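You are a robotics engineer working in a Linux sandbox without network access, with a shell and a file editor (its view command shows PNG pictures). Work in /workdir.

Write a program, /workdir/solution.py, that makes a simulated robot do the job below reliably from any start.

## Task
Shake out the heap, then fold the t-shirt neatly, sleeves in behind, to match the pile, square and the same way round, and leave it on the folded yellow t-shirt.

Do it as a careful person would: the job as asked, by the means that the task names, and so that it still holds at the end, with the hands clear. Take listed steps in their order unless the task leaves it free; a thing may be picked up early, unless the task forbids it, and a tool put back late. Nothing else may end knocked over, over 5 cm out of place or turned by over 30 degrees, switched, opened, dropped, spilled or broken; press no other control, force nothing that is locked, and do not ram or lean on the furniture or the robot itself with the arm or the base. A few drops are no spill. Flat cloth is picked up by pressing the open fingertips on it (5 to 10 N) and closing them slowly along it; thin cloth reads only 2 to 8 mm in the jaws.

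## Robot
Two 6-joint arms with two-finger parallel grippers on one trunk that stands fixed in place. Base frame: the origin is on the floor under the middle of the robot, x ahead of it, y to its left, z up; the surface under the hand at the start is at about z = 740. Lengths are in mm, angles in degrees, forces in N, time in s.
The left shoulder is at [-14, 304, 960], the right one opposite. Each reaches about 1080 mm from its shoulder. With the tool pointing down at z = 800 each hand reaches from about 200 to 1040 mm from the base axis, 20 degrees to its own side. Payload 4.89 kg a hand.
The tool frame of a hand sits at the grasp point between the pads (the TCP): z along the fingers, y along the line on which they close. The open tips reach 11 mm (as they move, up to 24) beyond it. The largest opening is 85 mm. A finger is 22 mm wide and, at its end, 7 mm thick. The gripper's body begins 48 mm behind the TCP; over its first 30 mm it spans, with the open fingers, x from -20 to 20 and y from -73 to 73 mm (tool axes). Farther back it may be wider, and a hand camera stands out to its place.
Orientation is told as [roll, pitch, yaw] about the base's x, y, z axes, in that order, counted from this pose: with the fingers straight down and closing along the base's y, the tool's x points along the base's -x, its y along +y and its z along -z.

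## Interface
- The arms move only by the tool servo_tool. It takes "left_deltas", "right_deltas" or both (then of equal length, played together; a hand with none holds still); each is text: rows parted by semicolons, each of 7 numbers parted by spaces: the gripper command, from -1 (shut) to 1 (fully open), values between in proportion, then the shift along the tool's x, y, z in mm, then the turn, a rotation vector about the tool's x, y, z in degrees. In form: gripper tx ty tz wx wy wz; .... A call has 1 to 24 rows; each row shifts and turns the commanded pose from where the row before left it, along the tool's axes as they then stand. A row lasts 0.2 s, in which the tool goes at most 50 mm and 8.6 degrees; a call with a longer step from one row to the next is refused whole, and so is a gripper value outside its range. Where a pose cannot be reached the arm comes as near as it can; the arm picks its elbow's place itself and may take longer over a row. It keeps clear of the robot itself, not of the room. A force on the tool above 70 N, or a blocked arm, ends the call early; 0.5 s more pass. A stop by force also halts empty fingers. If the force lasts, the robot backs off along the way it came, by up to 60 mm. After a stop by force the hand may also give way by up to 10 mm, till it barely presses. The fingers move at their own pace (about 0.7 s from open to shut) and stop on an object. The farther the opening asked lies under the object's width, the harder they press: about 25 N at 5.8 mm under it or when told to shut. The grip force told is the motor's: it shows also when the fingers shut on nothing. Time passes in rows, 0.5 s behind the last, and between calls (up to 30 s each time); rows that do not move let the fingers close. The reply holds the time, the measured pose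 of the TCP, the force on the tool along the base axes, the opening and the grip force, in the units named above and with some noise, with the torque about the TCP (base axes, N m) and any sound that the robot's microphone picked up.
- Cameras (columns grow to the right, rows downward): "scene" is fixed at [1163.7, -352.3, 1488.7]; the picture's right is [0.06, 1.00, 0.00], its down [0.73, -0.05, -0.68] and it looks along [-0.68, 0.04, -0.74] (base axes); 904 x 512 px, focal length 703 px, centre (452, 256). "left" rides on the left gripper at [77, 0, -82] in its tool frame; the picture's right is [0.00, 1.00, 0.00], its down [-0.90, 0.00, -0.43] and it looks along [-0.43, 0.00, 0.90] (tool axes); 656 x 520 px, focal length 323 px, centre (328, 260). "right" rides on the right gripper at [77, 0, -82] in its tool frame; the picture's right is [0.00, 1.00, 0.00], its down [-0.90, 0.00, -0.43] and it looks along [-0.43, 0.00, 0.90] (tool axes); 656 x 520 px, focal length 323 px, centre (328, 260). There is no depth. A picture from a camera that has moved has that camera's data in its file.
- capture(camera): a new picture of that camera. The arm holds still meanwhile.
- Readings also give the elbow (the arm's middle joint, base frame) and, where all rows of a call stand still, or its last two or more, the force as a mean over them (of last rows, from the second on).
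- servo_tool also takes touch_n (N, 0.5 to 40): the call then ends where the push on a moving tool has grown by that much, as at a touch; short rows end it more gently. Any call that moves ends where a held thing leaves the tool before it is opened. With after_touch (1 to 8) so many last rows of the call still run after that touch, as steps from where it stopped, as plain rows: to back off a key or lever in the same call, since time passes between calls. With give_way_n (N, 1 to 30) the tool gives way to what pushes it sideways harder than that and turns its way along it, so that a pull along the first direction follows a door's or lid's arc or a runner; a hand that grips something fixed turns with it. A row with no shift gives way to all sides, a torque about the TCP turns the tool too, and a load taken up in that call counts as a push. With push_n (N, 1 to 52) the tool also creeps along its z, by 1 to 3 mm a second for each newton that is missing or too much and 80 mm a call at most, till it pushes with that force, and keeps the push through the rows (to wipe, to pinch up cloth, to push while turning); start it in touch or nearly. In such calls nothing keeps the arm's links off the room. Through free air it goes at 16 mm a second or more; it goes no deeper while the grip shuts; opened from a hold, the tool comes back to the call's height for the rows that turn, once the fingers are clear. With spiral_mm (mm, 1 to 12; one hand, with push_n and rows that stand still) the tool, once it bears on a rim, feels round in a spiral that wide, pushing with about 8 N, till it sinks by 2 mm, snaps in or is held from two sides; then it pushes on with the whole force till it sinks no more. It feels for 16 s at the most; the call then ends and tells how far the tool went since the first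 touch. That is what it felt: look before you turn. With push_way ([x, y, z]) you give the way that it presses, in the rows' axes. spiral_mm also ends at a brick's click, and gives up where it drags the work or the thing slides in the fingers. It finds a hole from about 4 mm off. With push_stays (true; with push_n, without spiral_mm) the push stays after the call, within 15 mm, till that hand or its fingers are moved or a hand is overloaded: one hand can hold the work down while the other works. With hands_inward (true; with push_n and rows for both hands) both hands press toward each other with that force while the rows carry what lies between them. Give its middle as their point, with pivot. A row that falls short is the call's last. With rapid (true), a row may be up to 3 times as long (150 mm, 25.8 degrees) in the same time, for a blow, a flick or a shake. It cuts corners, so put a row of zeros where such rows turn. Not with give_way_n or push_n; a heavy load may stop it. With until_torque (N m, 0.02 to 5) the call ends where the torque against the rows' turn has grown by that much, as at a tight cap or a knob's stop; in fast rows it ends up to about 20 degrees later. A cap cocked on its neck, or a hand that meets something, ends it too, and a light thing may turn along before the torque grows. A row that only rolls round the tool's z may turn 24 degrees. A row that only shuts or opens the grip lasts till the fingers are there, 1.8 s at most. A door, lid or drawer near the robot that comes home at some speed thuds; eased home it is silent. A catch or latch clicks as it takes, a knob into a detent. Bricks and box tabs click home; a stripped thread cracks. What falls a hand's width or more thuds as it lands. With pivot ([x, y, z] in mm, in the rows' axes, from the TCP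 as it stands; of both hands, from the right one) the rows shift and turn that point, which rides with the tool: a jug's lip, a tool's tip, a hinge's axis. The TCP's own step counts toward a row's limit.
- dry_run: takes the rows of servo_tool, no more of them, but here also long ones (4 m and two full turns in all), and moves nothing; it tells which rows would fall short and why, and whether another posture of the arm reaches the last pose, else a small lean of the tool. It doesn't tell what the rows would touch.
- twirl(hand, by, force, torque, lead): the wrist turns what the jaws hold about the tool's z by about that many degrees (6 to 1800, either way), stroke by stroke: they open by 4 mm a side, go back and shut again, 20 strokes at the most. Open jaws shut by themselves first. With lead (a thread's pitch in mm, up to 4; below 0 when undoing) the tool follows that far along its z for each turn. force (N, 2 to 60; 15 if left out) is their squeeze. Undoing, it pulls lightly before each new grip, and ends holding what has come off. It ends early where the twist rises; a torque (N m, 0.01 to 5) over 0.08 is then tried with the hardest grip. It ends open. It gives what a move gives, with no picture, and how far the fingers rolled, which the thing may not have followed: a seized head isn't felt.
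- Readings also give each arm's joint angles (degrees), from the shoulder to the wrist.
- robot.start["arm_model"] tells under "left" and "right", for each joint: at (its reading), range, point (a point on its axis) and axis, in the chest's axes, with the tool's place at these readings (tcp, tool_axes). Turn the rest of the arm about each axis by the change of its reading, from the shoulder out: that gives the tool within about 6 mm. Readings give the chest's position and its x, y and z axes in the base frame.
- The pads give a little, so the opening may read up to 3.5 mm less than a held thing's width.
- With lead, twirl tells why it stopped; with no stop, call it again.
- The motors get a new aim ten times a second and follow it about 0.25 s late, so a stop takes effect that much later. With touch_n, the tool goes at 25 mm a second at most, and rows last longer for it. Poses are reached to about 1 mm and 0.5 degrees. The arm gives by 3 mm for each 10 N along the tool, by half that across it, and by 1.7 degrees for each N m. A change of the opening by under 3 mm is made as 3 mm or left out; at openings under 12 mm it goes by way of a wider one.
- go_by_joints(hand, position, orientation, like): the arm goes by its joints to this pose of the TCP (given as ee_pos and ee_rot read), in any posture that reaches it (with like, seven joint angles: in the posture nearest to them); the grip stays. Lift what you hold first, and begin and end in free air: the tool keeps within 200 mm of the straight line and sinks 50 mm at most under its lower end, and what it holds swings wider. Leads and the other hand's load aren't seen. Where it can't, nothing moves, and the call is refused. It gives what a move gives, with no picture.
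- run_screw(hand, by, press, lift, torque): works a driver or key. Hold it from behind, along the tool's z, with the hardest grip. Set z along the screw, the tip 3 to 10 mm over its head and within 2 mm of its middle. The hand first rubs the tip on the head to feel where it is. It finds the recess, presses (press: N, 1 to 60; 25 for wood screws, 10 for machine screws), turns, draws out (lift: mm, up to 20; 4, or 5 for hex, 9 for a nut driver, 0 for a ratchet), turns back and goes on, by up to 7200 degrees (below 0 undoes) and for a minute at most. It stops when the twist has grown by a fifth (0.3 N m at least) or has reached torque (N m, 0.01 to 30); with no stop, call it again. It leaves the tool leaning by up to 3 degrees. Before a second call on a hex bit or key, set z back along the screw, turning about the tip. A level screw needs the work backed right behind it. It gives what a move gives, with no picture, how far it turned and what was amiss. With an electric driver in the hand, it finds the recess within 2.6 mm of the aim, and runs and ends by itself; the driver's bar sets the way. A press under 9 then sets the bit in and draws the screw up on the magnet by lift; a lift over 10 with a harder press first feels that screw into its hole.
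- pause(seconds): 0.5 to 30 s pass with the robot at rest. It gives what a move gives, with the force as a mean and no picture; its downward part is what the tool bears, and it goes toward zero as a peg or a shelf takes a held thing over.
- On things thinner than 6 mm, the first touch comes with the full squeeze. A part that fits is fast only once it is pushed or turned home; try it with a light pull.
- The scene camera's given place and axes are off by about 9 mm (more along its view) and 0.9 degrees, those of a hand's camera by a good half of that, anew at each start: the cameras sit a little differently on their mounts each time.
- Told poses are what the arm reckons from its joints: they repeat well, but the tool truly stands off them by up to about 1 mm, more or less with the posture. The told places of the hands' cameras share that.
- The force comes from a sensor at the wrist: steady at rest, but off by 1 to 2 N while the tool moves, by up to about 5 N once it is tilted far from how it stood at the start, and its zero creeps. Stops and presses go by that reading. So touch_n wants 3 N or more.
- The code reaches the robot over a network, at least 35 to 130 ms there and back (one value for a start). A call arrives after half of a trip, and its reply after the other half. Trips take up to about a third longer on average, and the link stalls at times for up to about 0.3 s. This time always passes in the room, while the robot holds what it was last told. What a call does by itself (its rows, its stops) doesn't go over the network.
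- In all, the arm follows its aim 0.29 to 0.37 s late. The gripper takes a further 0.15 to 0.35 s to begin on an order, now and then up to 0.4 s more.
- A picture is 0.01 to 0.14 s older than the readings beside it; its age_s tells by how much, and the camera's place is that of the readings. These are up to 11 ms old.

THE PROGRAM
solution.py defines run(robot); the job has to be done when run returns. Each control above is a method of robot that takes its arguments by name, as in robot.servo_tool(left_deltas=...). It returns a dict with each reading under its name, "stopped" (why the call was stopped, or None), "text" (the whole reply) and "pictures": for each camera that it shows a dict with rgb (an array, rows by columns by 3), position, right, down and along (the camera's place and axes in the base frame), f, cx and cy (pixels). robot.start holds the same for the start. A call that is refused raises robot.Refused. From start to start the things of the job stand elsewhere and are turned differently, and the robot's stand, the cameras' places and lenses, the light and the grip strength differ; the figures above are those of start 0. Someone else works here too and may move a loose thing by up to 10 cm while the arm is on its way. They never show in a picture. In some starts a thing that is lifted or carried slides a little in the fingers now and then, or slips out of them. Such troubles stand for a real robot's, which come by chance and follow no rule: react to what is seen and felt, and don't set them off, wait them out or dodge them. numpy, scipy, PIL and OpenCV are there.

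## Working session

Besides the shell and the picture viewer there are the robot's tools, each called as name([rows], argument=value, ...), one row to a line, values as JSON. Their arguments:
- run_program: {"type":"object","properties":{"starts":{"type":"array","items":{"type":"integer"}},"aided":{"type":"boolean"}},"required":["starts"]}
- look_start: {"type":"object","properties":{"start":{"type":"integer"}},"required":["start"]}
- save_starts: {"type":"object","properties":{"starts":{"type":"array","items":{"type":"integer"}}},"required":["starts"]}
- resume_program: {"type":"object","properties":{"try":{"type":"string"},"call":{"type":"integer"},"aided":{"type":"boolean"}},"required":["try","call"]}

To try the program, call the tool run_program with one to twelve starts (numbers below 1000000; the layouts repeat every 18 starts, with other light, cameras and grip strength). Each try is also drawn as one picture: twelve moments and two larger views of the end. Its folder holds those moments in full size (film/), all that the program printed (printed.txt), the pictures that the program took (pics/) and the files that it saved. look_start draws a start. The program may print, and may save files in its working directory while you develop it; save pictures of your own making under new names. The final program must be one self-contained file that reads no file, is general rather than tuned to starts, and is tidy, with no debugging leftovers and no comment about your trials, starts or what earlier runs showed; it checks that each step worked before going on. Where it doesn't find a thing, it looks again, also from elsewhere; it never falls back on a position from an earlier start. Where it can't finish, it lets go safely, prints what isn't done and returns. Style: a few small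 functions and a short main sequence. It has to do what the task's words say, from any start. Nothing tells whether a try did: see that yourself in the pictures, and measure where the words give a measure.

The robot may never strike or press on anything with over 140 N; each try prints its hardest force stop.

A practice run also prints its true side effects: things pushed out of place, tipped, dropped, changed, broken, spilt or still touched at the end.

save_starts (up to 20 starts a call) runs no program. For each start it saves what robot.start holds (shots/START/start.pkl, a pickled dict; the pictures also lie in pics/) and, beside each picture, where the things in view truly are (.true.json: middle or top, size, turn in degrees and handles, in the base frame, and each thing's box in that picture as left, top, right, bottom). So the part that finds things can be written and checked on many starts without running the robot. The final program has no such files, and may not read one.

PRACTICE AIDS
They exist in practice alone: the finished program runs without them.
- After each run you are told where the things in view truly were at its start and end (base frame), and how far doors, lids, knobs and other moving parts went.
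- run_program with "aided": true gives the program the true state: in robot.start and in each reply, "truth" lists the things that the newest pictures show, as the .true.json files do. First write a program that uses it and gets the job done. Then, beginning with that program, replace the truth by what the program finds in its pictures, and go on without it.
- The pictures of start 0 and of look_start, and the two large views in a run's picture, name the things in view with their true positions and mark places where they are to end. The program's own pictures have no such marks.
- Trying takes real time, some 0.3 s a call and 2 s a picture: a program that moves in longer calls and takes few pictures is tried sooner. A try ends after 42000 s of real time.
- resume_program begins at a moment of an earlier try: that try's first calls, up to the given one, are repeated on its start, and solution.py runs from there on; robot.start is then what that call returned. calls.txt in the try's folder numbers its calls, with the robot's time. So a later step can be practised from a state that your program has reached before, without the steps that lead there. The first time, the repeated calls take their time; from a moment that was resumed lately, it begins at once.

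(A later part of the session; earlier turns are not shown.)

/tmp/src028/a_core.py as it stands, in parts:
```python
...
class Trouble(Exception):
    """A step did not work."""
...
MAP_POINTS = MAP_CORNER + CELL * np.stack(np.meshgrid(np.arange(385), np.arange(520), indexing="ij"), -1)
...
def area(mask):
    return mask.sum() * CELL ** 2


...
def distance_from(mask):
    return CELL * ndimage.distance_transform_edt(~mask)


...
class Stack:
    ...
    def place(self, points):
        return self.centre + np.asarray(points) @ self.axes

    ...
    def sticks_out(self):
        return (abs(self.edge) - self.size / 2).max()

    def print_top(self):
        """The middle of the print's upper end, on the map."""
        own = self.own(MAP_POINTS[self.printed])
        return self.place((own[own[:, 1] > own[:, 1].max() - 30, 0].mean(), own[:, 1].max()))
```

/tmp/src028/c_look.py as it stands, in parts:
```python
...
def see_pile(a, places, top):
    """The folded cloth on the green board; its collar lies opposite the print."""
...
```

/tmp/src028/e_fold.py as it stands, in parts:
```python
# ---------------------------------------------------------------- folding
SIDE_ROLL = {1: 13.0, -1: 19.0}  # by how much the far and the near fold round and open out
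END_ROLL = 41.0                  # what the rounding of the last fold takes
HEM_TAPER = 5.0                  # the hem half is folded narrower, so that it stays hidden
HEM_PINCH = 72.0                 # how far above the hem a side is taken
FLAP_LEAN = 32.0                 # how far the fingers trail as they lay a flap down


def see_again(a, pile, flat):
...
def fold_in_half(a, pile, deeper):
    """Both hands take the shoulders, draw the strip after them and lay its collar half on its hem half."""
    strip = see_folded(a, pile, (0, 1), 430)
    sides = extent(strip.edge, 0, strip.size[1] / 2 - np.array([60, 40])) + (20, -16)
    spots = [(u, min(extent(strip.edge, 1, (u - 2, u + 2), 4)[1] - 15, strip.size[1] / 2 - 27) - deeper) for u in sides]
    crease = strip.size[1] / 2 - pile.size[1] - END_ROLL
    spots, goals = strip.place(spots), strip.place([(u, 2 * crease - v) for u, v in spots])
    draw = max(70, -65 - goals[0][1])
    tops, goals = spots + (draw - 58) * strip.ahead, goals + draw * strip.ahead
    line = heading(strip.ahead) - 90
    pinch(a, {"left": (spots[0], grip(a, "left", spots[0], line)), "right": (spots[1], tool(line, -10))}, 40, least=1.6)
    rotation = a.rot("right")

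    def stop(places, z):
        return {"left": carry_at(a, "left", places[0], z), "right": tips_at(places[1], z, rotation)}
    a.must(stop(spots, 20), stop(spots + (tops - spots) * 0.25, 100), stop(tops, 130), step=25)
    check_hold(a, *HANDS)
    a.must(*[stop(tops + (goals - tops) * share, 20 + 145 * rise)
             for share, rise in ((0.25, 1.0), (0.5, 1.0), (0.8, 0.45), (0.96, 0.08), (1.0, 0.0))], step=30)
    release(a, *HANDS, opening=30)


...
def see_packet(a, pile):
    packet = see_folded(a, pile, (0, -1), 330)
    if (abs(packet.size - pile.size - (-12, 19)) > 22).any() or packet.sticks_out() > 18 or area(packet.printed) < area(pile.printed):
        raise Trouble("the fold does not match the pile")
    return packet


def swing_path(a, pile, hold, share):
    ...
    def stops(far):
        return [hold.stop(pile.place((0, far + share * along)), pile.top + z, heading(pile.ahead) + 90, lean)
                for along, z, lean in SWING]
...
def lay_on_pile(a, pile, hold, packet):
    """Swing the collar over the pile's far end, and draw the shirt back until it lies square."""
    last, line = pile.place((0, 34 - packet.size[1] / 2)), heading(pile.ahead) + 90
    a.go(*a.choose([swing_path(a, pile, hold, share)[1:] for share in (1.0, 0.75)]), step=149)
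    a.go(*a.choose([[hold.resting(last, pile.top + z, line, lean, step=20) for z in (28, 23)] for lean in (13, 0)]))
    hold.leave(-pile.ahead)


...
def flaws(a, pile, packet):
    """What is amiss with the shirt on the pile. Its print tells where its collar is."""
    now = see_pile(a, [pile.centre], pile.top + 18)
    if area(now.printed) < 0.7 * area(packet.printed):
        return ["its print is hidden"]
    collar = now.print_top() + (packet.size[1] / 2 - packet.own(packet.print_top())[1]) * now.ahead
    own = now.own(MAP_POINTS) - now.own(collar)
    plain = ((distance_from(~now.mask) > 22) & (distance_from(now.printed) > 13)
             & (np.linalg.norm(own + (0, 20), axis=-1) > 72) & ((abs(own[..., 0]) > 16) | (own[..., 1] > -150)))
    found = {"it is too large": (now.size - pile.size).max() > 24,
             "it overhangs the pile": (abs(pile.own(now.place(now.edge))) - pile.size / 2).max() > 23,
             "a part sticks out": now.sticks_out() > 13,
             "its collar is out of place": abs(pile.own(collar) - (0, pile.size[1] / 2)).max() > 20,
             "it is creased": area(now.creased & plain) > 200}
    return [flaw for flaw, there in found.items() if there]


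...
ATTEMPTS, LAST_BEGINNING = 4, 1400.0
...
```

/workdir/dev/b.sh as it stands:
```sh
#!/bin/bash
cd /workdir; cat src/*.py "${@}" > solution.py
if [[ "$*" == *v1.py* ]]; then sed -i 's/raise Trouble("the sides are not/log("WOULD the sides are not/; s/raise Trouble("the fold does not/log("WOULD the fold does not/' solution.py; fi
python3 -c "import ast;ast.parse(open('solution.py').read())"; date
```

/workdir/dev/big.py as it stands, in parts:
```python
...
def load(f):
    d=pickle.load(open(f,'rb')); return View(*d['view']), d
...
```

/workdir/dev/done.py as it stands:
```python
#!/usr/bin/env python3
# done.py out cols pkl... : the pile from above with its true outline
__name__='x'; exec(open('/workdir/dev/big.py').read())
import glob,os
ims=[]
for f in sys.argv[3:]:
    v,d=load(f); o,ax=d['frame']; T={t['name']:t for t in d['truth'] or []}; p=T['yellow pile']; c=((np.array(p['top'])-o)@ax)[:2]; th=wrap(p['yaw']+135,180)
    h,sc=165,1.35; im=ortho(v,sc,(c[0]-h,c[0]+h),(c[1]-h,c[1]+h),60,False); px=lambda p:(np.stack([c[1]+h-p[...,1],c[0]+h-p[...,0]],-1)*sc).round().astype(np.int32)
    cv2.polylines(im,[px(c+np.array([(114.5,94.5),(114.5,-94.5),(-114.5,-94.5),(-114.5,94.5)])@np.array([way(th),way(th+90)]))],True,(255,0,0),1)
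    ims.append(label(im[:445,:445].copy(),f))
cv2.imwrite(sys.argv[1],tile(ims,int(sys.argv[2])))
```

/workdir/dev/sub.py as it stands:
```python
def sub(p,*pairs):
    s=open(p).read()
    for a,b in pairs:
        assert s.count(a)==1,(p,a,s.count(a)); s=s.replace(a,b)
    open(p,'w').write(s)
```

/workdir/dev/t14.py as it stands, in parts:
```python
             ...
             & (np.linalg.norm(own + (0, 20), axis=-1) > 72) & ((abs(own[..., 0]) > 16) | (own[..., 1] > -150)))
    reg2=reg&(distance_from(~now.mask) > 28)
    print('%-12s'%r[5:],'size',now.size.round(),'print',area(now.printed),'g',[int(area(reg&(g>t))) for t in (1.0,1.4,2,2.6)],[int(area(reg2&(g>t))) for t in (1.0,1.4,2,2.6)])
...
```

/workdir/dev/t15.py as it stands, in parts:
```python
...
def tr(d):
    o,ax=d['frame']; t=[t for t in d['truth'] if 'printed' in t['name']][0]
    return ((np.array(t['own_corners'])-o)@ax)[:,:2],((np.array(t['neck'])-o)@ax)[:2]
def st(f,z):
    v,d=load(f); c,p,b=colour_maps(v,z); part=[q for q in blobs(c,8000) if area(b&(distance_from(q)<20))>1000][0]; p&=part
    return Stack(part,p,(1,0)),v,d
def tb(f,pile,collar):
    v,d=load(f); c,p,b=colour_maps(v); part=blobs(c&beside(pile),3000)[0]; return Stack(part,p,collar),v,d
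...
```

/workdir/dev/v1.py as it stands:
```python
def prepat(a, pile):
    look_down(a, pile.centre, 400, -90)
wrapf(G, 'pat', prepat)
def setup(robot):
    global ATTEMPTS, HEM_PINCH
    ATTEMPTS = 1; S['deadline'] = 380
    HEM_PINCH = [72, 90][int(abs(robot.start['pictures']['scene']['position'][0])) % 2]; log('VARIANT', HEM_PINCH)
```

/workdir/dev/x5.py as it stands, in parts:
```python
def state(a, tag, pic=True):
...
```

```bash
cd /workdir; cat > /tmp/e.py <<'EOF'
exec(open('dev/sub.py').read())
sub('src/a_core.py',
("> 0.014","> 0.02"),
('''    def print_top(self):
        """The middle of the print's upper end, on the map."""
        own = self.own(MAP_POINTS[self.printed])
        return self.place((own[own[:, 1] > own[:, 1].max() - 30, 0].mean(), own[:, 1].max()))
''','''    def above_print(self, distance):
        """The place on the print's axis, this far beyond its upper end."""
        u, v = self.own(MAP_POINTS[self.printed]).T
        upper, level = v > v.max() - 105, v.max() + distance
        return self.place((np.polyval(np.polyfit(v[upper], u[upper], 1), level), level))
'''))
sub('src/e_fold.py',
("{1: 13.0, -1: 19.0}","{1: 15.0, -1: 20.0}"),
("HEM_PINCH = 72.0","HEM_PINCH = 90.0"),
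('''as they lay a flap down
''','''as they lay a flap down
HALF_SHIFT = 12.0                # how far the halves slide sideways on each other while the shirt hangs
'''),
("strip.place([(u, 2 * crease - v) for u, v in spots])","strip.place([(u + HALF_SHIFT, 2 * crease - v) for u, v in spots])"),
("pile.place((0, far + share * along))","pile.place((-3, far + share * along))"),
("pile.place((0, 34 - packet.size[1] / 2))","pile.place((-3, 34 - packet.size[1] / 2))"),
("collar = now.print_top() + (packet.size[1] / 2 - packet.own(packet.print_top())[1]) * now.ahead","collar = now.above_print(packet.size[1] / 2 - packet.own(packet.above_print(0))[1])"),
("(distance_from(~now.mask) > 22)","(distance_from(~now.mask) > 28)"),
("(now.size - pile.size).max() > 24","(now.size - pile.size).max() > 25"),
('''abs(pile.own(collar) - (0, pile.size[1] / 2)).max() > 20''','''(abs(pile.own(collar) - (0, pile.size[1] / 2)) > (24, 20)).any()'''),
("area(now.creased & plain) > 200","area(now.creased & plain) > 150"))
EOF
python3 /tmp/e.py
cat > dev/v2.py <<'EOF'
def setup(robot):
    global ATTEMPTS, LAST_BEGINNING
    ATTEMPTS = 4; LAST_BEGINNING = 700; S['deadline'] = 820
def extra(a, pile):
    if a.state['clock'] < 640: raise Trouble('FORCED')
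EOF
cat dev/fake.py | head -60; cp dev/v1.py /tmp/v1_old.py; sed -i '/HEM_PINCH = /d; s/ATTEMPTS, HEM_PINCH/ATTEMPTS/' dev/v1.py; dev/b.sh dev/hook.py dev/v1.py; python3 dev/fake.py 4 8 12 | tail; grep -h "STACK.*see_packet" runs/028_*/log.txt runs/024_*/log.txt | sed "s/STACK .*'\]//"
```

```text
"""Kinematic stand-in for the robot: checks rows and reach, replays a fixed picture."""
import sys; exec(open('/workdir/dev/coll.py').read())
HALF=[(0,0),(155,0),(159,256),(195,245),(205,340),(132,386),(52,425),(30,415),(0,411)]; POLY=np.array(HALF+[(-u,v) for u,v in HALF[-2:0:-1]],float)
def put(P,c,ang,up=False):
    R=Rot.from_euler('z',ang-90,degrees=True).as_matrix()[:2,:2]; return (np.array(P)-(0,0))@R.T+c,((np.mean(P,0)@R.T+c) if up else None)
HEAP=([(110,-50),(290,-60),(300,110),(200,130),(100,100)],None); KITE=([(115,180),(160,0),(390,-235),(330,0)],None); TRI=[(155,0),(159,256),(195,245),(243,325),(132,386),(52,425),(0,411),(-52,425),(-132,386),(-243,325),(-195,245),(-159,256)]
DIAG=([(100,200),(200,-140),(300,-150),(560,-50)],None); TEE=[(155,0),(159,256),(240,300),(-240,300),(-159,256),(-155,0)]
STRIP=[(-72,0),(72,0),(86,200),(92,404),(52,425),(0,411),(-52,425),(-92,404),(-86,200)]; PACK=[(-86,190),(86,190),(92,404),(52,425),(0,411),(-52,425),(-92,404)]
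def picture(s):
    import inspect; names=[f.function for f in inspect.stack()]; Q=0; end=-1 if Q else 1
    c,ang=((250+30*(s.n//2%2),175),-98) if Q else ((190+30*(s.n//2%2),-225),82)
    if 'see_packet' in names: return put(PACK,(160,85+203),-90,not Q)
    if 'slide_nearer' in names: return put(STRIP,c,ang)
    if 'slide_nearer' in names or 'fold_in_half' in names: return put(STRIP,(160,c[1]),-90 if Q else 90)
    if 'fold_flap' in names: s.f=getattr(s,'f',0)+1; return put(POLY,c,ang)
    if 'spread' not in names: return put(POLY,c,ang) if 'fold' in names else HEAP
    s.k+=1; return ([HEAP,KITE,put(TRI,(500,-160+290),200-0) and put(np.array(TRI)*(-1,1),(490,90),200) and (lambda P:(np.array(P[0])+(95,200)-P[0][9],None))(put(TRI,(0,0),200)),put(TEE,(200,-165),60,bool(Q))]+[put(POLY,c,ang)]*9)[s.k-1]
PILES=[(220,390,8),(250,410,-24),(170,365,20),(250,400,20)]
class Fake:
    class Refused(Exception): pass
    def __init__(s, start=0):
        s.start=pickle.load(open(f'/workdir/shots/{start}/start.pkl','rb')); s.st=dict(s.start)
        s.q={h:np.array(s.start[h+'_joint angles'])[J] for h in K}; s.k=0; s.n=start
    def pose(s,h): return np.array(s.st[h+'_ee_pos']),rpy(s.st[h+'_ee_rot'])
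    def play(s,kw,loud):
        rows={h:[np.array(r.split(),float) for r in kw[h+'_deltas'].split(';')] for h in K if h+'_deltas' in kw}
        P={h:s.pose(h) for h in K}; q=dict(s.q); n=len(next(iter(rows.values()))); assert n<=24 and all(len(r)==n for r in rows.values()); m=3 if kw.get('rapid') else 1; bad=None
        T=lambda p:np.round((p-OR)@AX)
        for i in range(n):
            for h in rows:
                r=rows[h][i]; p,R=P[h]
                if loud: assert np.linalg.norm(r[1:4])<=50*m and np.linalg.norm(r[4:])<=8.6*m and abs(r[0])<=1,r
                p=p+R@r[1:4]; R=R@Rot.from_rotvec(r[4:],degrees=True).as_matrix(); P[h]=p,R; q[h],e=K[h].ik(p,R,q[h])
                if e>3 or q[h][2]<8 or q[h][2]>160: bad=bad or 'REACH %s %s %s err %.0f'%(h,T(p),np.round(q[h]),e)
            c=clearance(q['left'],q['right'])
            if c<(-10 if loud else -15): bad=bad or 'CLEAR %.0f L%s R%s'%(c,T(P['left'][0]),T(P['right'][0]))
        if bad and loud: print('  !!',bad)
        return rows,P,q,n,bad
    def servo_tool(s,**kw):
        if kw.get('touch_n')==3.5:
            rr=kw['right_deltas'].split(';'); d=np.linalg.norm(s.pose('left')[0]-s.pose('right')[0]); most=d+sum(np.linalg.norm(np.array(r.split(),float)[1:4]) for r in rr); k=max(1,len(rr)-6)
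            for h in K: kw[h+'_deltas']=';'.join(kw[h+'_deltas'].split(';')[:k])
        stop=None
        if kw.get('touch_n',0)>3:
            h=[k for k in kw if k.endswith('deltas')][0]; p,R=s.pose(h[:-7]); t=(p+23*R[:,2]-OR)@AX; lev=51 if t[1]>290 else 0; kw[h]=';'.join(kw[h].split(';')[:max(1,int(round((t[2]-lev)/5)))]); stop='changed by as much'
        rows,P,s.q,n,bad=s.play(kw,True)
        for h in rows:
            p,R=P[h]; s.st[h+'_ee_pos']=list(p); s.st[h+'_ee_rot']=list(to_rpy(R)); s.st[h+'_grip_width']=max(3,(rows[h][-1][0]+1)*42.5); s.st[h+'_joint angles']=list(np.insert(s.q[h],2,0))
        s.st['clock']+=n*.2+.6
        return dict(s.st,stopped=stop,pictures={},text='')
    def dry_run(s,**kw):
        bad=s.play(kw,False)[-1]; return dict(text='rows fall short: '+bad if bad else 'every row is in reach',stopped=None)
    def pause(s,seconds): return dict(s.st,stopped=None,pictures={})
    def capture(s,camera):
        pic=dict(s.start['pictures'][camera])
        if camera!='scene':
            p,R=s.pose(camera); pic.update(position=p+R@[77,0,-82],right=R@[0,1,0],down=R@[-.903,0,-.43],along=R@[-.43,0,.903])
            c,r=np.meshgrid(np.arange(656.),np.arange(520.)); d=pic['along']+(c[...,None]-328)/323*pic['right']+(r[...,None]-260)/323*pic['down']
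            P=to_uv(pic['position']+d*((745-pic['position'][2])/np.minimum(d[...,2:],-1e-3))); x,y=P[...,1]-587,P[...,0]
            im=np.full((520,656,3),200,np.uint8); im[x<-4]=110; px,py,th=PILES[s.n//4]; P2=to_uv(pic['position']+d*((782-pic['position'][2])/np.minimum(d[...,2:],-1e-3))); z=((P2[...,1]-587-px)+1j*(P2[...,0]-py))*np.exp(-1j*np.radians(th))
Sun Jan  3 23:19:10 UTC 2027
== 4
The t-shirt is not neatly folded on the pile: its collar is out of place
== 8
The t-shirt is not neatly folded on the pile: its collar is out of place
== 12
The t-shirt is not neatly folded on the pile: its collar is out of place
 [179.8   8.9] -85.4 [174.4 243.1] out 4 print 1744.0 [  3.4 -45.1] W [-88  87] [-87  87] [-87  88] [-88  88] [-60  91]
 [161.6  13.3] -97.2 [172.  236.2] out 6 print 1792.0 [  1.6 -49.7] W [-88  91] [-88  89] [-85  85] [-82  83] [-82  69]
 [157.1  10.9] -91.7 [180.1 238.7] out 10 print 1876.0 [  4.8 -39.1] W [-99  95] [-91  92] [-90  91] [-85  87] [-84  76]
 [166.6  15.4] -99.5 [182.8 234.5] out 3 print 1532.0 [  3.3 -50.2] W [-92  94] [-93  91] [-92  90] [-91  92] [-86  87]
 [156.4  10.3] -94.0 [175.5 228.4] out 8 print 1808.0 [ -1.5 -49.4] W [-90  95] [-88  90] [-87  86] [-83  87] [-83  67]
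 [158.1  21. ] -91.5 [177.  231.8] out 7 print 1512.0 [  1.8 -51.4] W [-93  91] [-90  90] [-88  87] [-84  86] [-79  62]
 [164.4  13.9] -93.9 [171.5 241.5] out 9 print 1628.0 [ -1.3 -47.2] W [-94  87] [-92  86] [-84  85] [-82  79] [-80  71]
 [162.   9.] -90.0 [184. 242.] out 8 print 1832.0 [  2.4 -39. ] W [-99  93] [-94  91] [-92  91] [-88  91] [-83  73]
 [162.4   8. ] -94.0 [173.9 253. ] out 5 print 1948.0 [ -0.4 -37.6] W [-90  88] [-89  87] [-86  87] [-82  83] [-84  77]
 [162.2  13.1] -89.4 [172.1 241.9] out 7 print 1352.0 [  8.4 -47.4] W [-93  92] [-88  91] [-86  86] [-77  79] [-85  70]
 [168.3  18.2] -95.5 [169.9 240.8] out 7 print 1920.0 [  7.3 -48.1] W [-91  91] [-86  86] [-85  85] [-84  84] [-79  76]
 [164.2  15.4] -101.8 [174.7 232.6] out 12 print 1704.0 [  6.  -53.4] W [-93  99] [-92  90] [-87  87] [-84  83] [-84  75]
 [166.2   5.6] -88.5 [174.5 237.6] out 11 print 1732.0 [  3.3 -45.3] W [-97  92] [-90  90] [-87  87] [-81  82] [-78  76]
 [157.2   1.5] -89.3 [178.1 241.9] out 11 print 1908.0 [  1.9 -46.8] W [-97  97] [-93  93] [-89  88] [-81  81] [-77  73]
 [156.7   8.6] -90.9 [173.5 250.1] out 10 print 1804.0 [  1.4 -44.7] W [-92  95] [-86  90] [-86  86] [-82  83] [-74  56]
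 [164.9   6.1] -95.8 [193.1 225.7] out 8 print 1256.0 [ -2.  -43.8] W [-99 104] [-98  95] [-96  99] [-94  96] [-83  87]
 [148.5  11.7] -90.9 [177.7 240.7] out 7 print 1692.0 [ 10.7 -51.5] W [-96  96] [-90  90] [-88  89] [-85  86] [-73  78]
 [158.8  10.7] -95.5 [190.9 235.3] out 7 print 1556.0 [-12.2 -53.5] W [-102  101] [-99  98] [-92  94] [-89  94] [-98  68]
 [157.8   6.8] -90.5 [174.  230.3] out 12 print 1772.0 [ -1.1 -58.2] W [-99  97] [-93  93] [-85  85] [-80  78] [-77  79]
```

```bash
cd /workdir; cat > /tmp/e.py <<'EOF'
exec(open('dev/sub.py').read())
sub('src/e_fold.py',("HALF_SHIFT = 12.0","HALF_SHIFT = 10.0"),("(-12, 19)","(-8, 17)"))
EOF
python3 /tmp/e.py; dev/b.sh dev/hook.py dev/v1.py; python3 dev/fake.py 0 4 8 12 | tail; dev/b.sh dev/hook.py dev/v2.py; grep -c WOULD solution.py; tail -12 solution.py
```

```text
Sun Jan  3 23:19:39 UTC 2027
== 0
The t-shirt is not neatly folded on the pile: its collar is out of place
== 4
The t-shirt is not neatly folded on the pile: its collar is out of place
== 8
The t-shirt is not neatly folded on the pile: its collar is out of place
== 12
The t-shirt is not neatly folded on the pile: its collar is out of place
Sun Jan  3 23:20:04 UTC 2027
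0
_run = run
def run(robot):
    S['deadline'] = robot.start['clock'] + 290
    try:
        setup(robot); _run(Spy(robot))
    except BaseException as e:
        log(traceback.format_exc()); print('EXC', repr(e)[:150])
def setup(robot):
    global ATTEMPTS, LAST_BEGINNING
    ATTEMPTS = 4; LAST_BEGINNING = 700; S['deadline'] = 820
def extra(a, pile):
    if a.state['clock'] < 640: raise Trouble('FORCED')
```

```bash
cd /workdir; cat > dev/t17.py <<'EOF'
exec(open('/workdir/dev/t15.py').read().split('R=[]')[0])
for r in sys.argv[1:]:
    g=lambda n:sorted(glob.glob(r+'/k*%s.pkl'%n),key=lambda f:int(f.split('/')[-1].split('_')[1]))
    num=lambda f:int(f.split('/')[-1].split('_')[1])
    for f in g('flaws'):
        last=lambda n:[x for x in g(n) if num(x)<num(f)][-1]
        pile,_,_=st(last('attempt'),41); pile.top=51; pk,_,dp=tb(last('see-packet'),pile,(0,-1))
        look_down=lambda *x:load(f)[0]
        now=see_pile(None,[pile.centre],69); collar=now.above_print(pk.size[1]/2-pk.own(pk.above_print(0))[1])
        d=load(f)[1]
        print(f[5:-10],'size',now.size-pile.size,'over',(abs(pile.own(now.place(now.edge))) - pile.size / 2).max(0),'out %.0f'%now.sticks_out(),'collar',pile.own(collar)-(0,pile.size[1]/2),'true',pile.own(tr(d)[1]) if d['truth'] else '',flaws(None,pile,pk))
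EOF
python3 dev/t17.py $(ls -dv runs/028_* runs/024_*); python3 dev/fake.py 4 8 | tail -20
```

```text
024_start0/k434_32 size [19.  6.] over [19. 12.] out 5 collar [1. 1.] true [-10.  94.] []
024_start1/k408_31 size [10. 10.] over [19. 21.] out 6 collar [ 18. -13.] true [11. 78.] []
024_start3/k464_34 size [5. 3.] over [ 6. 13.] out 6 collar [34. -0.] true [ 9. 89.] ['its collar is out of place']
024_start4/k442_32 size [25. -6.] over [32.  4.] out 13 collar [-4. -3.] true [ 7. 88.] ['it overhangs the pile']
024_start5/k298_26 size [22. 10.] over [21. 16.] out 5 collar [ 16. -19.] true [14. 62.] []
024_start12/k316_27 size [22.  4.] over [20. 10.] out 10 collar [10. -3.] true [-6. 74.] ['it is creased']
024_start13/k325_27 size [ 7. 10.] over [14. 12.] out 3 collar [-10.  12.] true [-16. 106.] []
024_start14/k401_31 size [31.  5.] over [24.  8.] out 7 collar [25. -4.] true [16. 89.] ['it is too large', 'it overhangs the pile', 'its collar is out of place']
028_start18/k372_30 size [17.  9.] over [25.  7.] out 13 collar [43.  9.] true [ 28. 106.] ['it overhangs the pile', 'a part sticks out', 'its collar is out of place']
028_start19/k322_28 size [11.  3.] over [18.  5.] out 9 collar [ 9. 11.] true [  4. 106.] []
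028_start20/k537_37 size [17. 19.] over [16. 13.] out 6 collar [5. 4.] true [ -4. 106.] []
028_start21/k485_35 size [21.  7.] over [18. 11.] out 6 collar [15.  9.] true [ -0. 106.] []
028_start22/k328_27 size [8. 5.] over [13.  9.] out 6 collar [-14.   1.] true [-16. 104.] []
028_start23/k464_33 size [12.  5.] over [18.  7.] out 9 collar [15. 10.] true [  8. 112.] []
028_start24/k477_35 size [16. 10.] over [22.  6.] out 9 collar [17.  8.] true [  8. 103.] []
028_start25/k495_34 size [10. 12.] over [18. 15.] out 5 collar [-10.  10.] true [-14. 107.] []
028_start27/k521_35 size [12. 24.] over [23. 14.] out 10 collar [7. 9.] true [ -9. 113.] ['it overhangs the pile']
028_start28/k521_35 size [17.  6.] over [20.  8.] out 8 collar [22. 14.] true [  8. 104.] []
028_start29/k362_29 size [13.  5.] over [20.  5.] out 5 collar [42.  7.] true [ 30. 100.] ['its collar is out of place']
== 4
EXC IndexError('list index out of range')
== 8
EXC IndexError('list index out of range')
```

```bash
cd /workdir; cat > /tmp/e.py <<'EOF'
exec(open('dev/sub.py').read())
sub('src/e_fold.py',("(0, pile.size[1] / 2)) > (24, 20))","(3, pile.size[1] / 2 + 6)) > (22, 16))"))
EOF
python3 /tmp/e.py; python3 dev/t17.py $(ls -dv runs/028_* runs/024_*) | sed 's/size.*true//'; dev/b.sh dev/hook.py dev/v2.py
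```

```text
024_start0/k434_32  [-10.  94.] []
024_start1/k408_31  [11. 78.] ['its collar is out of place']
024_start3/k464_34  [ 9. 89.] ['its collar is out of place']
024_start4/k442_32  [ 7. 88.] ['it overhangs the pile']
024_start5/k298_26  [14. 62.] ['its collar is out of place']
024_start12/k316_27  [-6. 74.] ['it is creased']
024_start13/k325_27  [-16. 106.] []
024_start14/k401_31  [16. 89.] ['it is too large', 'it overhangs the pile']
028_start18/k372_30  [ 28. 106.] ['it overhangs the pile', 'a part sticks out', 'its collar is out of place']
028_start19/k322_28  [  4. 106.] []
028_start20/k537_37  [ -4. 106.] []
028_start21/k485_35  [ -0. 106.] []
028_start22/k328_27  [-16. 104.] []
028_start23/k464_33  [  8. 112.] []
028_start24/k477_35  [  8. 103.] []
028_start25/k495_34  [-14. 107.] []
028_start27/k521_35  [ -9. 113.] ['it overhangs the pile']
028_start28/k521_35  [  8. 104.] []
028_start29/k362_29  [ 30. 100.] ['its collar is out of place']
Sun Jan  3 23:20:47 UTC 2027
```

run_program(starts=[30,31,32,33,34,35,8,0,11,9,6,3], aided=true)

```text
start 30: the program ran to its end; ended at 847 s after 424 calls; force stops 0; side effects: none; picture: runs/029_start30/film.png
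truly, at the start (base frame, mm): yellow pile top [880.0, -293.0, 791.0], turned -148.0 degrees; yellow printed t-shirt middle [572.0, -533.0, 770.0], its own corners (two of the hem, then the upper outer ends) [[627.0, -577.0, 742.0], [584.0, -543.0, 741.0], [618.0, -435.0, 741.0], [561.0, -629.0, 741.0]], the middle of its top edge [529.0, -453.0, 744.0], 20% lying open
truly, at the end (base frame, mm): yellow pile top [880.0, -293.0, 791.0], turned -148.0 degrees; yellow printed t-shirt middle [576.0, -608.0, 751.0], its own corners (two of the hem, then the upper outer ends) [[640.0, -626.0, 767.0], [628.0, -380.0, 776.0], [537.0, -655.0, 754.0], [446.0, -803.0, 745.0]], the middle of its top edge [646.0, -768.0, 756.0], 45% lying open
EXC Late()

start 31: the program ran to its end; ended at 964 s after 522 calls; force stops 0; side effects: none; picture: runs/029_start31/film.png
truly, at the start (base frame, mm): yellow pile top [831.0, -266.0, 791.0], turned -145.0 degrees; yellow printed t-shirt middle [602.0, -528.0, 770.0], its own corners (two of the hem, then the upper outer ends) [[547.0, -483.0, 742.0], [590.0, -518.0, 741.0], [556.0, -625.0, 741.0], [613.0, -432.0, 741.0]], the middle of its top edge [644.0, -608.0, 744.0], 20% lying open
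truly, at the end (base frame, mm): yellow pile top [831.0, -266.0, 791.0], turned -145.0 degrees; yellow printed t-shirt middle [821.0, -258.0, 803.0], its own corners (two of the hem, then the upper outer ends) [[901.0, -290.0, 793.0], [827.0, -342.0, 795.0], [815.0, -359.0, 792.0], [842.0, -293.0, 804.0]], the middle of its top edge [903.0, -337.0, 792.0], 29% lying open; folded yellow t-shirt middle [824.0, -265.0, 780.0], turned -144.0 degrees; folded yellow t-shirt middle [829.0, -274.0, 759.0], turned -147.0 degrees; stock board middle [831.0, -266.0, 744.0], turned -145.0 degrees
The t-shirt is not neatly folded on the pile: its collar is out of place

start 32: the program ran to its end; ended at 769 s after 435 calls; force stops 0; side effects: none; picture: runs/029_start32/film.png
truly, at the start (base frame, mm): yellow pile top [857.0, -278.0, 791.0], turned -152.0 degrees; yellow printed t-shirt middle [572.0, -533.0, 770.0], its own corners (two of the hem, then the upper outer ends) [[627.0, -577.0, 742.0], [584.0, -543.0, 741.0], [618.0, -436.0, 741.0], [561.0, -629.0, 741.0]], the middle of its top edge [529.0, -453.0, 744.0], 20% lying open
truly, at the end (base frame, mm): yellow pile top [857.0, -277.0, 791.0], turned -152.0 degrees; yellow printed t-shirt middle [846.0, -264.0, 804.0], its own corners (two of the hem, then the upper outer ends) [[872.0, -321.0, 805.0], [829.0, -352.0, 807.0], [806.0, -303.0, 800.0], [895.0, -267.0, 799.0]], the middle of its top edge [900.0, -366.0, 792.0], 28% lying open; folded yellow t-shirt middle [851.0, -275.0, 780.0], turned -151.0 degrees; folded yellow t-shirt middle [858.0, -281.0, 759.0], turned -154.0 degrees; stock board middle [857.0, -277.0, 744.0], turned -152.0 degrees

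start 33: the program ran to its end; ended at 819 s after 449 calls; force stops 0; side effects: none; picture: runs/029_start33/film.png
truly, at the start (base frame, mm): yellow pile top [855.0, -288.0, 791.0], turned -115.0 degrees; yellow printed t-shirt middle [572.0, -533.0, 770.0], its own corners (two of the hem, then the upper outer ends) [[627.0, -577.0, 742.0], [584.0, -543.0, 741.0], [618.0, -436.0, 741.0], [561.0, -629.0, 741.0]], the middle of its top edge [529.0, -453.0, 744.0], 20% lying open
truly, at the end (base frame, mm): yellow pile top [854.0, -288.0, 791.0], turned -115.0 degrees; yellow printed t-shirt middle [842.0, -284.0, 802.0], its own corners (two of the hem, then the upper outer ends) [[944.0, -270.0, 798.0], [895.0, -351.0, 799.0], [865.0, -339.0, 799.0], [856.0, -305.0, 806.0]], the middle of its top edge [954.0, -315.0, 796.0], 30% lying open; folded yellow t-shirt middle [848.0, -291.0, 780.0], turned -114.0 degrees; folded yellow t-shirt middle [860.0, -290.0, 759.0], turned -117.0 degrees; stock board middle [855.0, -288.0, 744.0], turned -115.0 degrees

start 34: the program ran to its end; ended at 890 s after 481 calls; force stops 0; side effects: none; picture: runs/029_start34/film.png
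truly, at the start (base frame, mm): yellow pile top [799.0, -282.0, 791.0], turned -149.0 degrees; yellow printed t-shirt middle [572.0, -533.0, 770.0], its own corners (two of the hem, then the upper outer ends) [[627.0, -577.0, 742.0], [584.0, -543.0, 741.0], [618.0, -435.0, 741.0], [561.0, -629.0, 741.0]], the middle of its top edge [529.0, -453.0, 744.0], 20% lying open; folded yellow t-shirt middle [793.0, -280.0, 780.0], turned -148.0 degrees
truly, at the end (base frame, mm): yellow pile top [799.0, -282.0, 791.0], turned -149.0 degrees; yellow printed t-shirt middle [794.0, -274.0, 803.0], its own corners (two of the hem, then the upper outer ends) [[851.0, -331.0, 801.0], [827.0, -344.0, 798.0], [836.0, -319.0, 801.0], [863.0, -264.0, 800.0]], the middle of its top edge [871.0, -359.0, 792.0], 29% lying open; folded yellow t-shirt middle [793.0, -280.0, 780.0], turned -148.0 degrees; folded yellow t-shirt middle [799.0, -288.0, 759.0], turned -151.0 degrees; stock board middle [800.0, -282.0, 744.0], turned -149.0 degrees

start 35: the program ran to its end; ended at 837 s after 420 calls; force stops 0; side effects: none; picture: runs/029_start35/film.png
truly, at the start (base frame, mm): yellow pile top [871.0, -308.0, 791.0], turned -146.0 degrees; yellow printed t-shirt middle [572.0, -533.0, 770.0], its own corners (two of the hem, then the upper outer ends) [[627.0, -577.0, 742.0], [584.0, -543.0, 741.0], [618.0, -435.0, 741.0], [561.0, -629.0, 741.0]], the middle of its top edge [529.0, -453.0, 744.0], 20% lying open
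truly, at the end (base frame, mm): yellow pile top [871.0, -308.0, 791.0], turned -146.0 degrees; yellow printed t-shirt middle [640.0, -587.0, 748.0], its own corners (two of the hem, then the upper outer ends) [[623.0, -550.0, 742.0], [649.0, -332.0, 744.0], [414.0, -568.0, 741.0], [747.0, -775.0, 758.0]], the middle of its top edge [592.0, -759.0, 742.0], 65% lying open
EXC Late()

start 8: the program ran to its end; ended at 885 s after 469 calls; force stops 0; side effects: none; picture: runs/029_start8/film.png
truly, at the start (base frame, mm): yellow pile top [824.0, -273.0, 791.0], turned -143.0 degrees; yellow printed t-shirt middle [572.0, -533.0, 770.0], its own corners (two of the hem, then the upper outer ends) [[627.0, -577.0, 742.0], [584.0, -543.0, 741.0], [618.0, -435.0, 741.0], [561.0, -629.0, 741.0]], the middle of its top edge [529.0, -453.0, 744.0], 20% lying open
truly, at the end (base frame, mm): yellow pile top [824.0, -272.0, 791.0], turned -142.0 degrees; yellow printed t-shirt middle [810.0, -259.0, 803.0], its own corners (two of the hem, then the upper outer ends) [[869.0, -294.0, 800.0], [838.0, -339.0, 798.0], [865.0, -290.0, 801.0], [843.0, -274.0, 803.0]], the middle of its top edge [895.0, -342.0, 795.0], 29% lying open; folded yellow t-shirt middle [818.0, -271.0, 780.0], turned -141.0 degrees; folded yellow t-shirt middle [822.0, -280.0, 759.0], turned -144.0 degrees; stock board middle [824.0, -273.0, 744.0], turned -143.0 degrees

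start 0: the program ran to its end; ended at 971 s after 551 calls; force stops 0; side effects: none; picture: runs/029_start0/film.png
truly, at the start (base frame, mm): yellow pile top [809.0, -281.0, 791.0], turned -128.0 degrees; yellow printed t-shirt middle [572.0, -533.0, 770.0], its own corners (two of the hem, then the upper outer ends) [[627.0, -577.0, 742.0], [584.0, -543.0, 741.0], [618.0, -435.0, 741.0], [561.0, -629.0, 741.0]], the middle of its top edge [529.0, -453.0, 744.0], 20% lying open; folded yellow t-shirt middle [802.0, -282.0, 780.0], turned -127.0 degrees
truly, at the end (base frame, mm): yellow pile top [809.0, -281.0, 791.0], turned -128.0 degrees; yellow printed t-shirt middle [794.0, -281.0, 803.0], its own corners (two of the hem, then the upper outer ends) [[859.0, -308.0, 803.0], [836.0, -361.0, 797.0], [871.0, -321.0, 800.0], [854.0, -284.0, 800.0]], the middle of its top edge [892.0, -346.0, 792.0], 29% lying open; folded yellow t-shirt middle [802.0, -282.0, 780.0], turned -127.0 degrees; folded yellow t-shirt middle [817.0, -283.0, 759.0], turned -130.0 degrees; stock board middle [809.0, -281.0, 744.0], turned -128.0 degrees

start 11: the program ran to its end; ended at 936 s after 495 calls; force stops 0; side effects: none; picture: runs/029_start11/film.png
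truly, at the start (base frame, mm): yellow pile top [856.0, -297.0, 791.0], turned -130.0 degrees; yellow printed t-shirt middle [602.0, -528.0, 770.0], its own corners (two of the hem, then the upper outer ends) [[546.0, -483.0, 742.0], [590.0, -518.0, 741.0], [556.0, -625.0, 741.0], [613.0, -432.0, 741.0]], the middle of its top edge [644.0, -608.0, 744.0], 20% lying open
truly, at the end (base frame, mm): yellow pile top [856.0, -297.0, 791.0], turned -130.0 degrees; yellow printed t-shirt middle [841.0, -291.0, 803.0], its own corners (two of the hem, then the upper outer ends) [[907.0, -313.0, 801.0], [885.0, -364.0, 803.0], [846.0, -362.0, 800.0], [885.0, -276.0, 800.0]], the middle of its top edge [930.0, -374.0, 795.0], 30% lying open; folded yellow t-shirt middle [849.0, -297.0, 780.0], turned -129.0 degrees; folded yellow t-shirt middle [863.0, -300.0, 759.0], turned -132.0 degrees; stock board middle [856.0, -297.0, 744.0], turned -130.0 degrees

start 9: the program ran to its end; ended at 661 s after 367 calls; force stops 0; side effects: none; picture: runs/029_start9/film.png
truly, at the start (base frame, mm): yellow pile top [835.0, -258.0, 791.0], turned -141.0 degrees; yellow printed t-shirt middle [572.0, -533.0, 770.0], its own corners (two of the hem, then the upper outer ends) [[627.0, -577.0, 742.0], [584.0, -543.0, 741.0], [618.0, -435.0, 741.0], [561.0, -629.0, 741.0]], the middle of its top edge [529.0, -453.0, 744.0], 20% lying open
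truly, at the end (base frame, mm): yellow pile top [835.0, -258.0, 791.0], turned -141.0 degrees; yellow printed t-shirt middle [820.0, -247.0, 803.0], its own corners (two of the hem, then the upper outer ends) [[861.0, -292.0, 799.0], [833.0, -331.0, 799.0], [809.0, -301.0, 802.0], [873.0, -288.0, 802.0]], the middle of its top edge [901.0, -337.0, 792.0], 30% lying open; folded yellow t-shirt middle [828.0, -257.0, 780.0], turned -139.0 degrees; folded yellow t-shirt middle [834.0, -265.0, 759.0], turned -142.0 degrees; stock board middle [835.0, -258.0, 744.0], turned -141.0 degrees

start 6: the program ran to its end; ended at 810 s after 444 calls; force stops 0; side effects: none; picture: runs/029_start6/film.png
truly, at the start (base frame, mm): yellow pile top [870.0, -299.0, 791.0], turned -159.0 degrees; yellow printed t-shirt middle [572.0, -533.0, 770.0], its own corners (two of the hem, then the upper outer ends) [[627.0, -577.0, 742.0], [584.0, -543.0, 741.0], [618.0, -435.0, 741.0], [561.0, -629.0, 741.0]], the middle of its top edge [529.0, -453.0, 744.0], 20% lying open
truly, at the end (base frame, mm): yellow pile top [870.0, -299.0, 791.0], turned -159.0 degrees; yellow printed t-shirt middle [865.0, -293.0, 804.0], its own corners (two of the hem, then the upper outer ends) [[926.0, -344.0, 799.0], [867.0, -377.0, 798.0], [832.0, -364.0, 800.0], [926.0, -309.0, 800.0]], the middle of its top edge [912.0, -396.0, 794.0], 28% lying open; folded yellow t-shirt middle [864.0, -296.0, 780.0], turned -158.0 degrees; folded yellow t-shirt middle [874.0, -300.0, 759.0], turned -160.0 degrees; stock board middle [870.0, -299.0, 744.0], turned -159.0 degrees

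start 3: the program ran to its end; ended at 788 s after 411 calls; force stops 0; side effects: none; picture: runs/029_start3/film.png
truly, at the start (base frame, mm): yellow pile top [831.0, -298.0, 791.0], turned -147.0 degrees; yellow printed t-shirt middle [572.0, -533.0, 770.0], its own corners (two of the hem, then the upper outer ends) [[627.0, -577.0, 742.0], [584.0, -543.0, 741.0], [618.0, -435.0, 741.0], [561.0, -629.0, 741.0]], the middle of its top edge [529.0, -453.0, 744.0], 20% lying open
truly, at the end (base frame, mm): yellow pile top [831.0, -297.0, 791.0], turned -147.0 degrees; yellow printed t-shirt middle [831.0, -290.0, 803.0], its own corners (two of the hem, then the upper outer ends) [[933.0, -343.0, 800.0], [862.0, -399.0, 794.0], [809.0, -315.0, 799.0], [863.0, -309.0, 805.0]], the middle of its top edge [894.0, -369.0, 796.0], 27% lying open; folded yellow t-shirt middle [825.0, -296.0, 780.0], turned -146.0 degrees; folded yellow t-shirt middle [830.0, -304.0, 759.0], turned -148.0 degrees; stock board middle [831.0, -297.0, 744.0], turned -147.0 degrees
```

```bash
cd /workdir; for d in $(ls -dv runs/029_*); do echo "== $d"; grep "TROUBLE\|^   #\|FLAWS\|^felt\|^look fold \|^done" $d/log.txt | grep -v "rows [12] took" | tail -n +3 | cut -c1-170 | sed 's/ | l .*//'; done; python3 dev/t17.py $(ls -dv runs/029_*);  python3 dev/done.py dev/v.png 5 $(ls -v runs/029_*/k*flaws.pkl)
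```

```text
== runs/029_start0
look fold      #88 t=163.4 wall=1560
FLAWS []
done           #189 t=324.5 wall=4041
TROUBLE Trouble FORCED ['extra', '_neat', 'attempt', 'keep_trying']
felt (array([192., 370.]), np.float64(105.29999999999991), -10) 62.19999999999989
look fold      #262 t=468.6 wall=5630
FLAWS []
done           #355 t=617.0 wall=7338
TROUBLE Trouble FORCED ['extra', '_neat', 'attempt', 'keep_trying']
felt (array([186., 366.]), np.float64(105.29999999999991), -10) 61.099999999999866
look fold      #446 t=801.4 wall=9425
FLAWS []
done           #547 t=966.9 wall=10586
== runs/029_start3
TROUBLE Trouble the t-shirt did not come to lie flat ['spread', 'attempt', 'keep_trying', 'run']
felt (array([210., 382.]), np.float64(104.89999999999993), -10) 49.899999999999935
look fold      #314 t=634.9 wall=6840
FLAWS []
done           #407 t=785.2 wall=8605
== runs/029_start6
look fold      #88 t=161.5 wall=1630
TROUBLE Missed the fingers caught too little cloth ['pinch', 'fold_in_half', 'until_gripped', 'fold']
FLAWS ['it is too large', 'it overhangs the pile', 'its collar is out of place']
done           #189 t=333.4 wall=4214
TROUBLE Trouble FORCED ['extra', '_neat', 'attempt', 'keep_trying']
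felt (array([252., 390.]), np.float64(105.39999999999993), -10) 58.09999999999998
look fold      #339 t=640.0 wall=7454
FLAWS []
done           #440 t=807.5 wall=9451
== runs/029_start8
look fold      #88 t=169.3 wall=1645
FLAWS []
done           #181 t=326.2 wall=4062
TROUBLE Trouble FORCED ['extra', '_neat', 'attempt', 'keep_trying']
felt (array([180., 396.]), np.float64(102.09999999999987), -10) 60.099999999999866
look fold      #372 t=728.0 wall=8529
FLAWS []
done           #465 t=881.6 wall=10011
== runs/029_start9
look fold      #88 t=169.6 wall=1706
FLAWS []
done           #189 t=341.1 wall=4269
TROUBLE Trouble FORCED ['extra', '_neat', 'attempt', 'keep_trying']
felt (array([190., 408.]), np.float64(104.69999999999989), -10) 57.899999999999935
look fold      #270 t=498.1 wall=5937
FLAWS []
done           #363 t=656.0 wall=7858
== runs/029_start11
look fold      #110 t=220.6 wall=1937
FLAWS ['it overhangs the pile', 'a part sticks out']
done           #211 t=385.3 wall=4466
TROUBLE Trouble FORCED ['extra', '_neat', 'attempt', 'keep_trying']
felt (array([228., 406.]), np.float64(101.29999999999991), -10) 59.99999999999996
look fold      #390 t=760.5 wall=8455
FLAWS []
done           #491 t=930.8 wall=10137
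== runs/029_start30
look fold      #202 t=411.5 wall=4630
FLAWS []
done           #303 t=584.9 wall=6663
TROUBLE Trouble FORCED ['extra', '_neat', 'attempt', 'keep_trying']
felt (array([242., 414.]), np.float64(104.89999999999993), -10) 61.299999999999905
== runs/029_start31
look fold      #211 t=414.5 wall=4809
FLAWS []
done           #312 t=571.6 wall=6605
TROUBLE Trouble FORCED ['extra', '_neat', 'attempt', 'keep_trying']
felt (array([190., 400.]), np.float64(105.2), -10) 59.2
look fold      #417 t=783.6 wall=8968
TROUBLE Missed the fingers caught too little cloth ['pinch', 'fold_in_half', 'until_gripped', 'fold']
FLAWS ['its collar is out of place']
done           #518 t=960.5 wall=10384
TROUBLE Trouble its collar is out of place ['attempt', 'keep_trying', 'run', 'run']
== runs/029_start32
look fold      #88 t=161.1 wall=1561
FLAWS []
done           #181 t=311.8 wall=3901
TROUBLE Trouble FORCED ['extra', '_neat', 'attempt', 'keep_trying']
felt (array([222., 416.]), np.float64(102.7), -10) 61.99999999999996
look fold      #330 t=603.6 wall=6999
FLAWS []
done           #431 t=764.9 wall=8901
== runs/029_start33
look fold      #162 t=312.6 wall=3729
FLAWS ['it overhangs the pile']
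done           #263 t=478.0 wall=5805
TROUBLE Trouble FORCED ['extra', '_neat', 'attempt', 'keep_trying']
felt (array([240., 386.]), np.float64(102.09999999999997), -10) 58.2999999999999
look fold      #344 t=641.5 wall=7560
TROUBLE Missed the fingers caught too little cloth ['pinch', 'slide_nearer', 'until_gripped', '<genexpr>']
FLAWS []
done           #445 t=815.9 wall=9568
== runs/029_start34
look fold      #142 t=269.9 wall=2707
FLAWS []
done           #235 t=415.5 wall=4780
TROUBLE Trouble FORCED ['extra', '_neat', 'attempt', 'keep_trying']
felt (array([180., 360.]), np.float64(105.49999999999996), -10) 62.90000000000005
look fold      #384 t=732.3 wall=8052
FLAWS []
done           #477 t=885.3 wall=9705
== runs/029_start35
look fold      #148 t=293.2 wall=3448
FLAWS []
done           #241 t=449.6 wall=5535
TROUBLE Trouble FORCED ['extra', '_neat', 'attempt', 'keep_trying']
felt (array([264., 396.]), np.float64(100.80000000000003), -10) 59.90000000000005
TROUBLE Missed the fingers caught too little cloth ['pinch', 'take_two', 'lay_by_hem', 'spread']
029_start0/k324_27 size [5. 6.] over [ 8. 10.] out 4 collar [-9.  6.] true [-14. 107.] []
029_start0/k617_46 size [14.  6.] over [19.  6.] out 13 collar [7. 2.] true [ -1. 104.] []
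029_start0/k966_68 size [ 9. 19.] over [23. 15.] out 10 collar [ 3. 10.] true [ -4. 112.] ['it overhangs the pile']
029_start3/k785_47 size [18.  2.] over [19.  7.] out 6 collar [-5.  4.] true [-16.  99.] []
029_start6/k333_27 size [14. 31.] over [13. 25.] out 6 collar [-6. 24.] true [ -9. 121.] ['it is too large', 'it overhangs the pile', 'its collar is out of place']
029_start6/k807_54 size [7. 5.] over [11.  9.] out 8 collar [1. 8.] true [ -7. 110.] []
029_start8/k326_26 size [11.  9.] over [15. 12.] out 5 collar [-15.  -0.] true [-16.  91.] []
029_start8/k881_56 size [15. 19.] over [12. 15.] out 7 collar [-4.  4.] true [-17. 104.] []
029_start9/k341_27 size [ 7. 11.] over [14. 15.] out 9 collar [6. 5.] true [ -1. 103.] []
029_start9/k656_47 size [13. 22.] over [14. 15.] out 6 collar [ 8. 17.] true [ -3. 108.] []
029_start11/k385_29 size [19. 12.] over [23. 11.] out 13 collar [-9.  4.] true [-22. 105.] ['it overhangs the pile']
029_start11/k930_58 size [18. 18.] over [17. 11.] out 6 collar [15. 14.] true [  8. 111.] []
029_start30/k584_37 size [13. 13.] over [20. 10.] out 10 collar [5. 7.] true [ -1. 105.] []
029_start31/k571_38 size [23. 15.] over [22. 12.] out 6 collar [-2.  5.] true [-10. 104.] []
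029_start31/k960_61 size [12. 11.] over [16. 10.] out 7 collar [-22.   9.] true [-20. 104.] ['its collar is out of place']
029_start32/k311_26 size [ 4. 12.] over [18. 14.] out 7 collar [-14.   8.] true [-22. 102.] []
029_start32/k764_53 size [ 9. 11.] over [15. 10.] out 7 collar [8. 2.] true [  0. 104.] []
029_start33/k478_33 size [20. 15.] over [26. 15.] out 13 collar [-0. -2.] true [-11. 113.] ['it overhangs the pile']
029_start33/k815_54 size [20. 10.] over [23. 10.] out 7 collar [-15.   5.] true [-18. 109.] []
029_start34/k415_31 size [ 0. -1.] over [6. 4.] out 5 collar [-9.  4.] true [-10.  97.] []
029_start34/k885_57 size [19. 13.] over [23. 13.] out 7 collar [-17.   5.] true [-25. 108.] []
029_start35/k449_31 size [1. 9.] over [ 9. 10.] out 11 collar [-2.  1.] true [ -2. 111.] []
```

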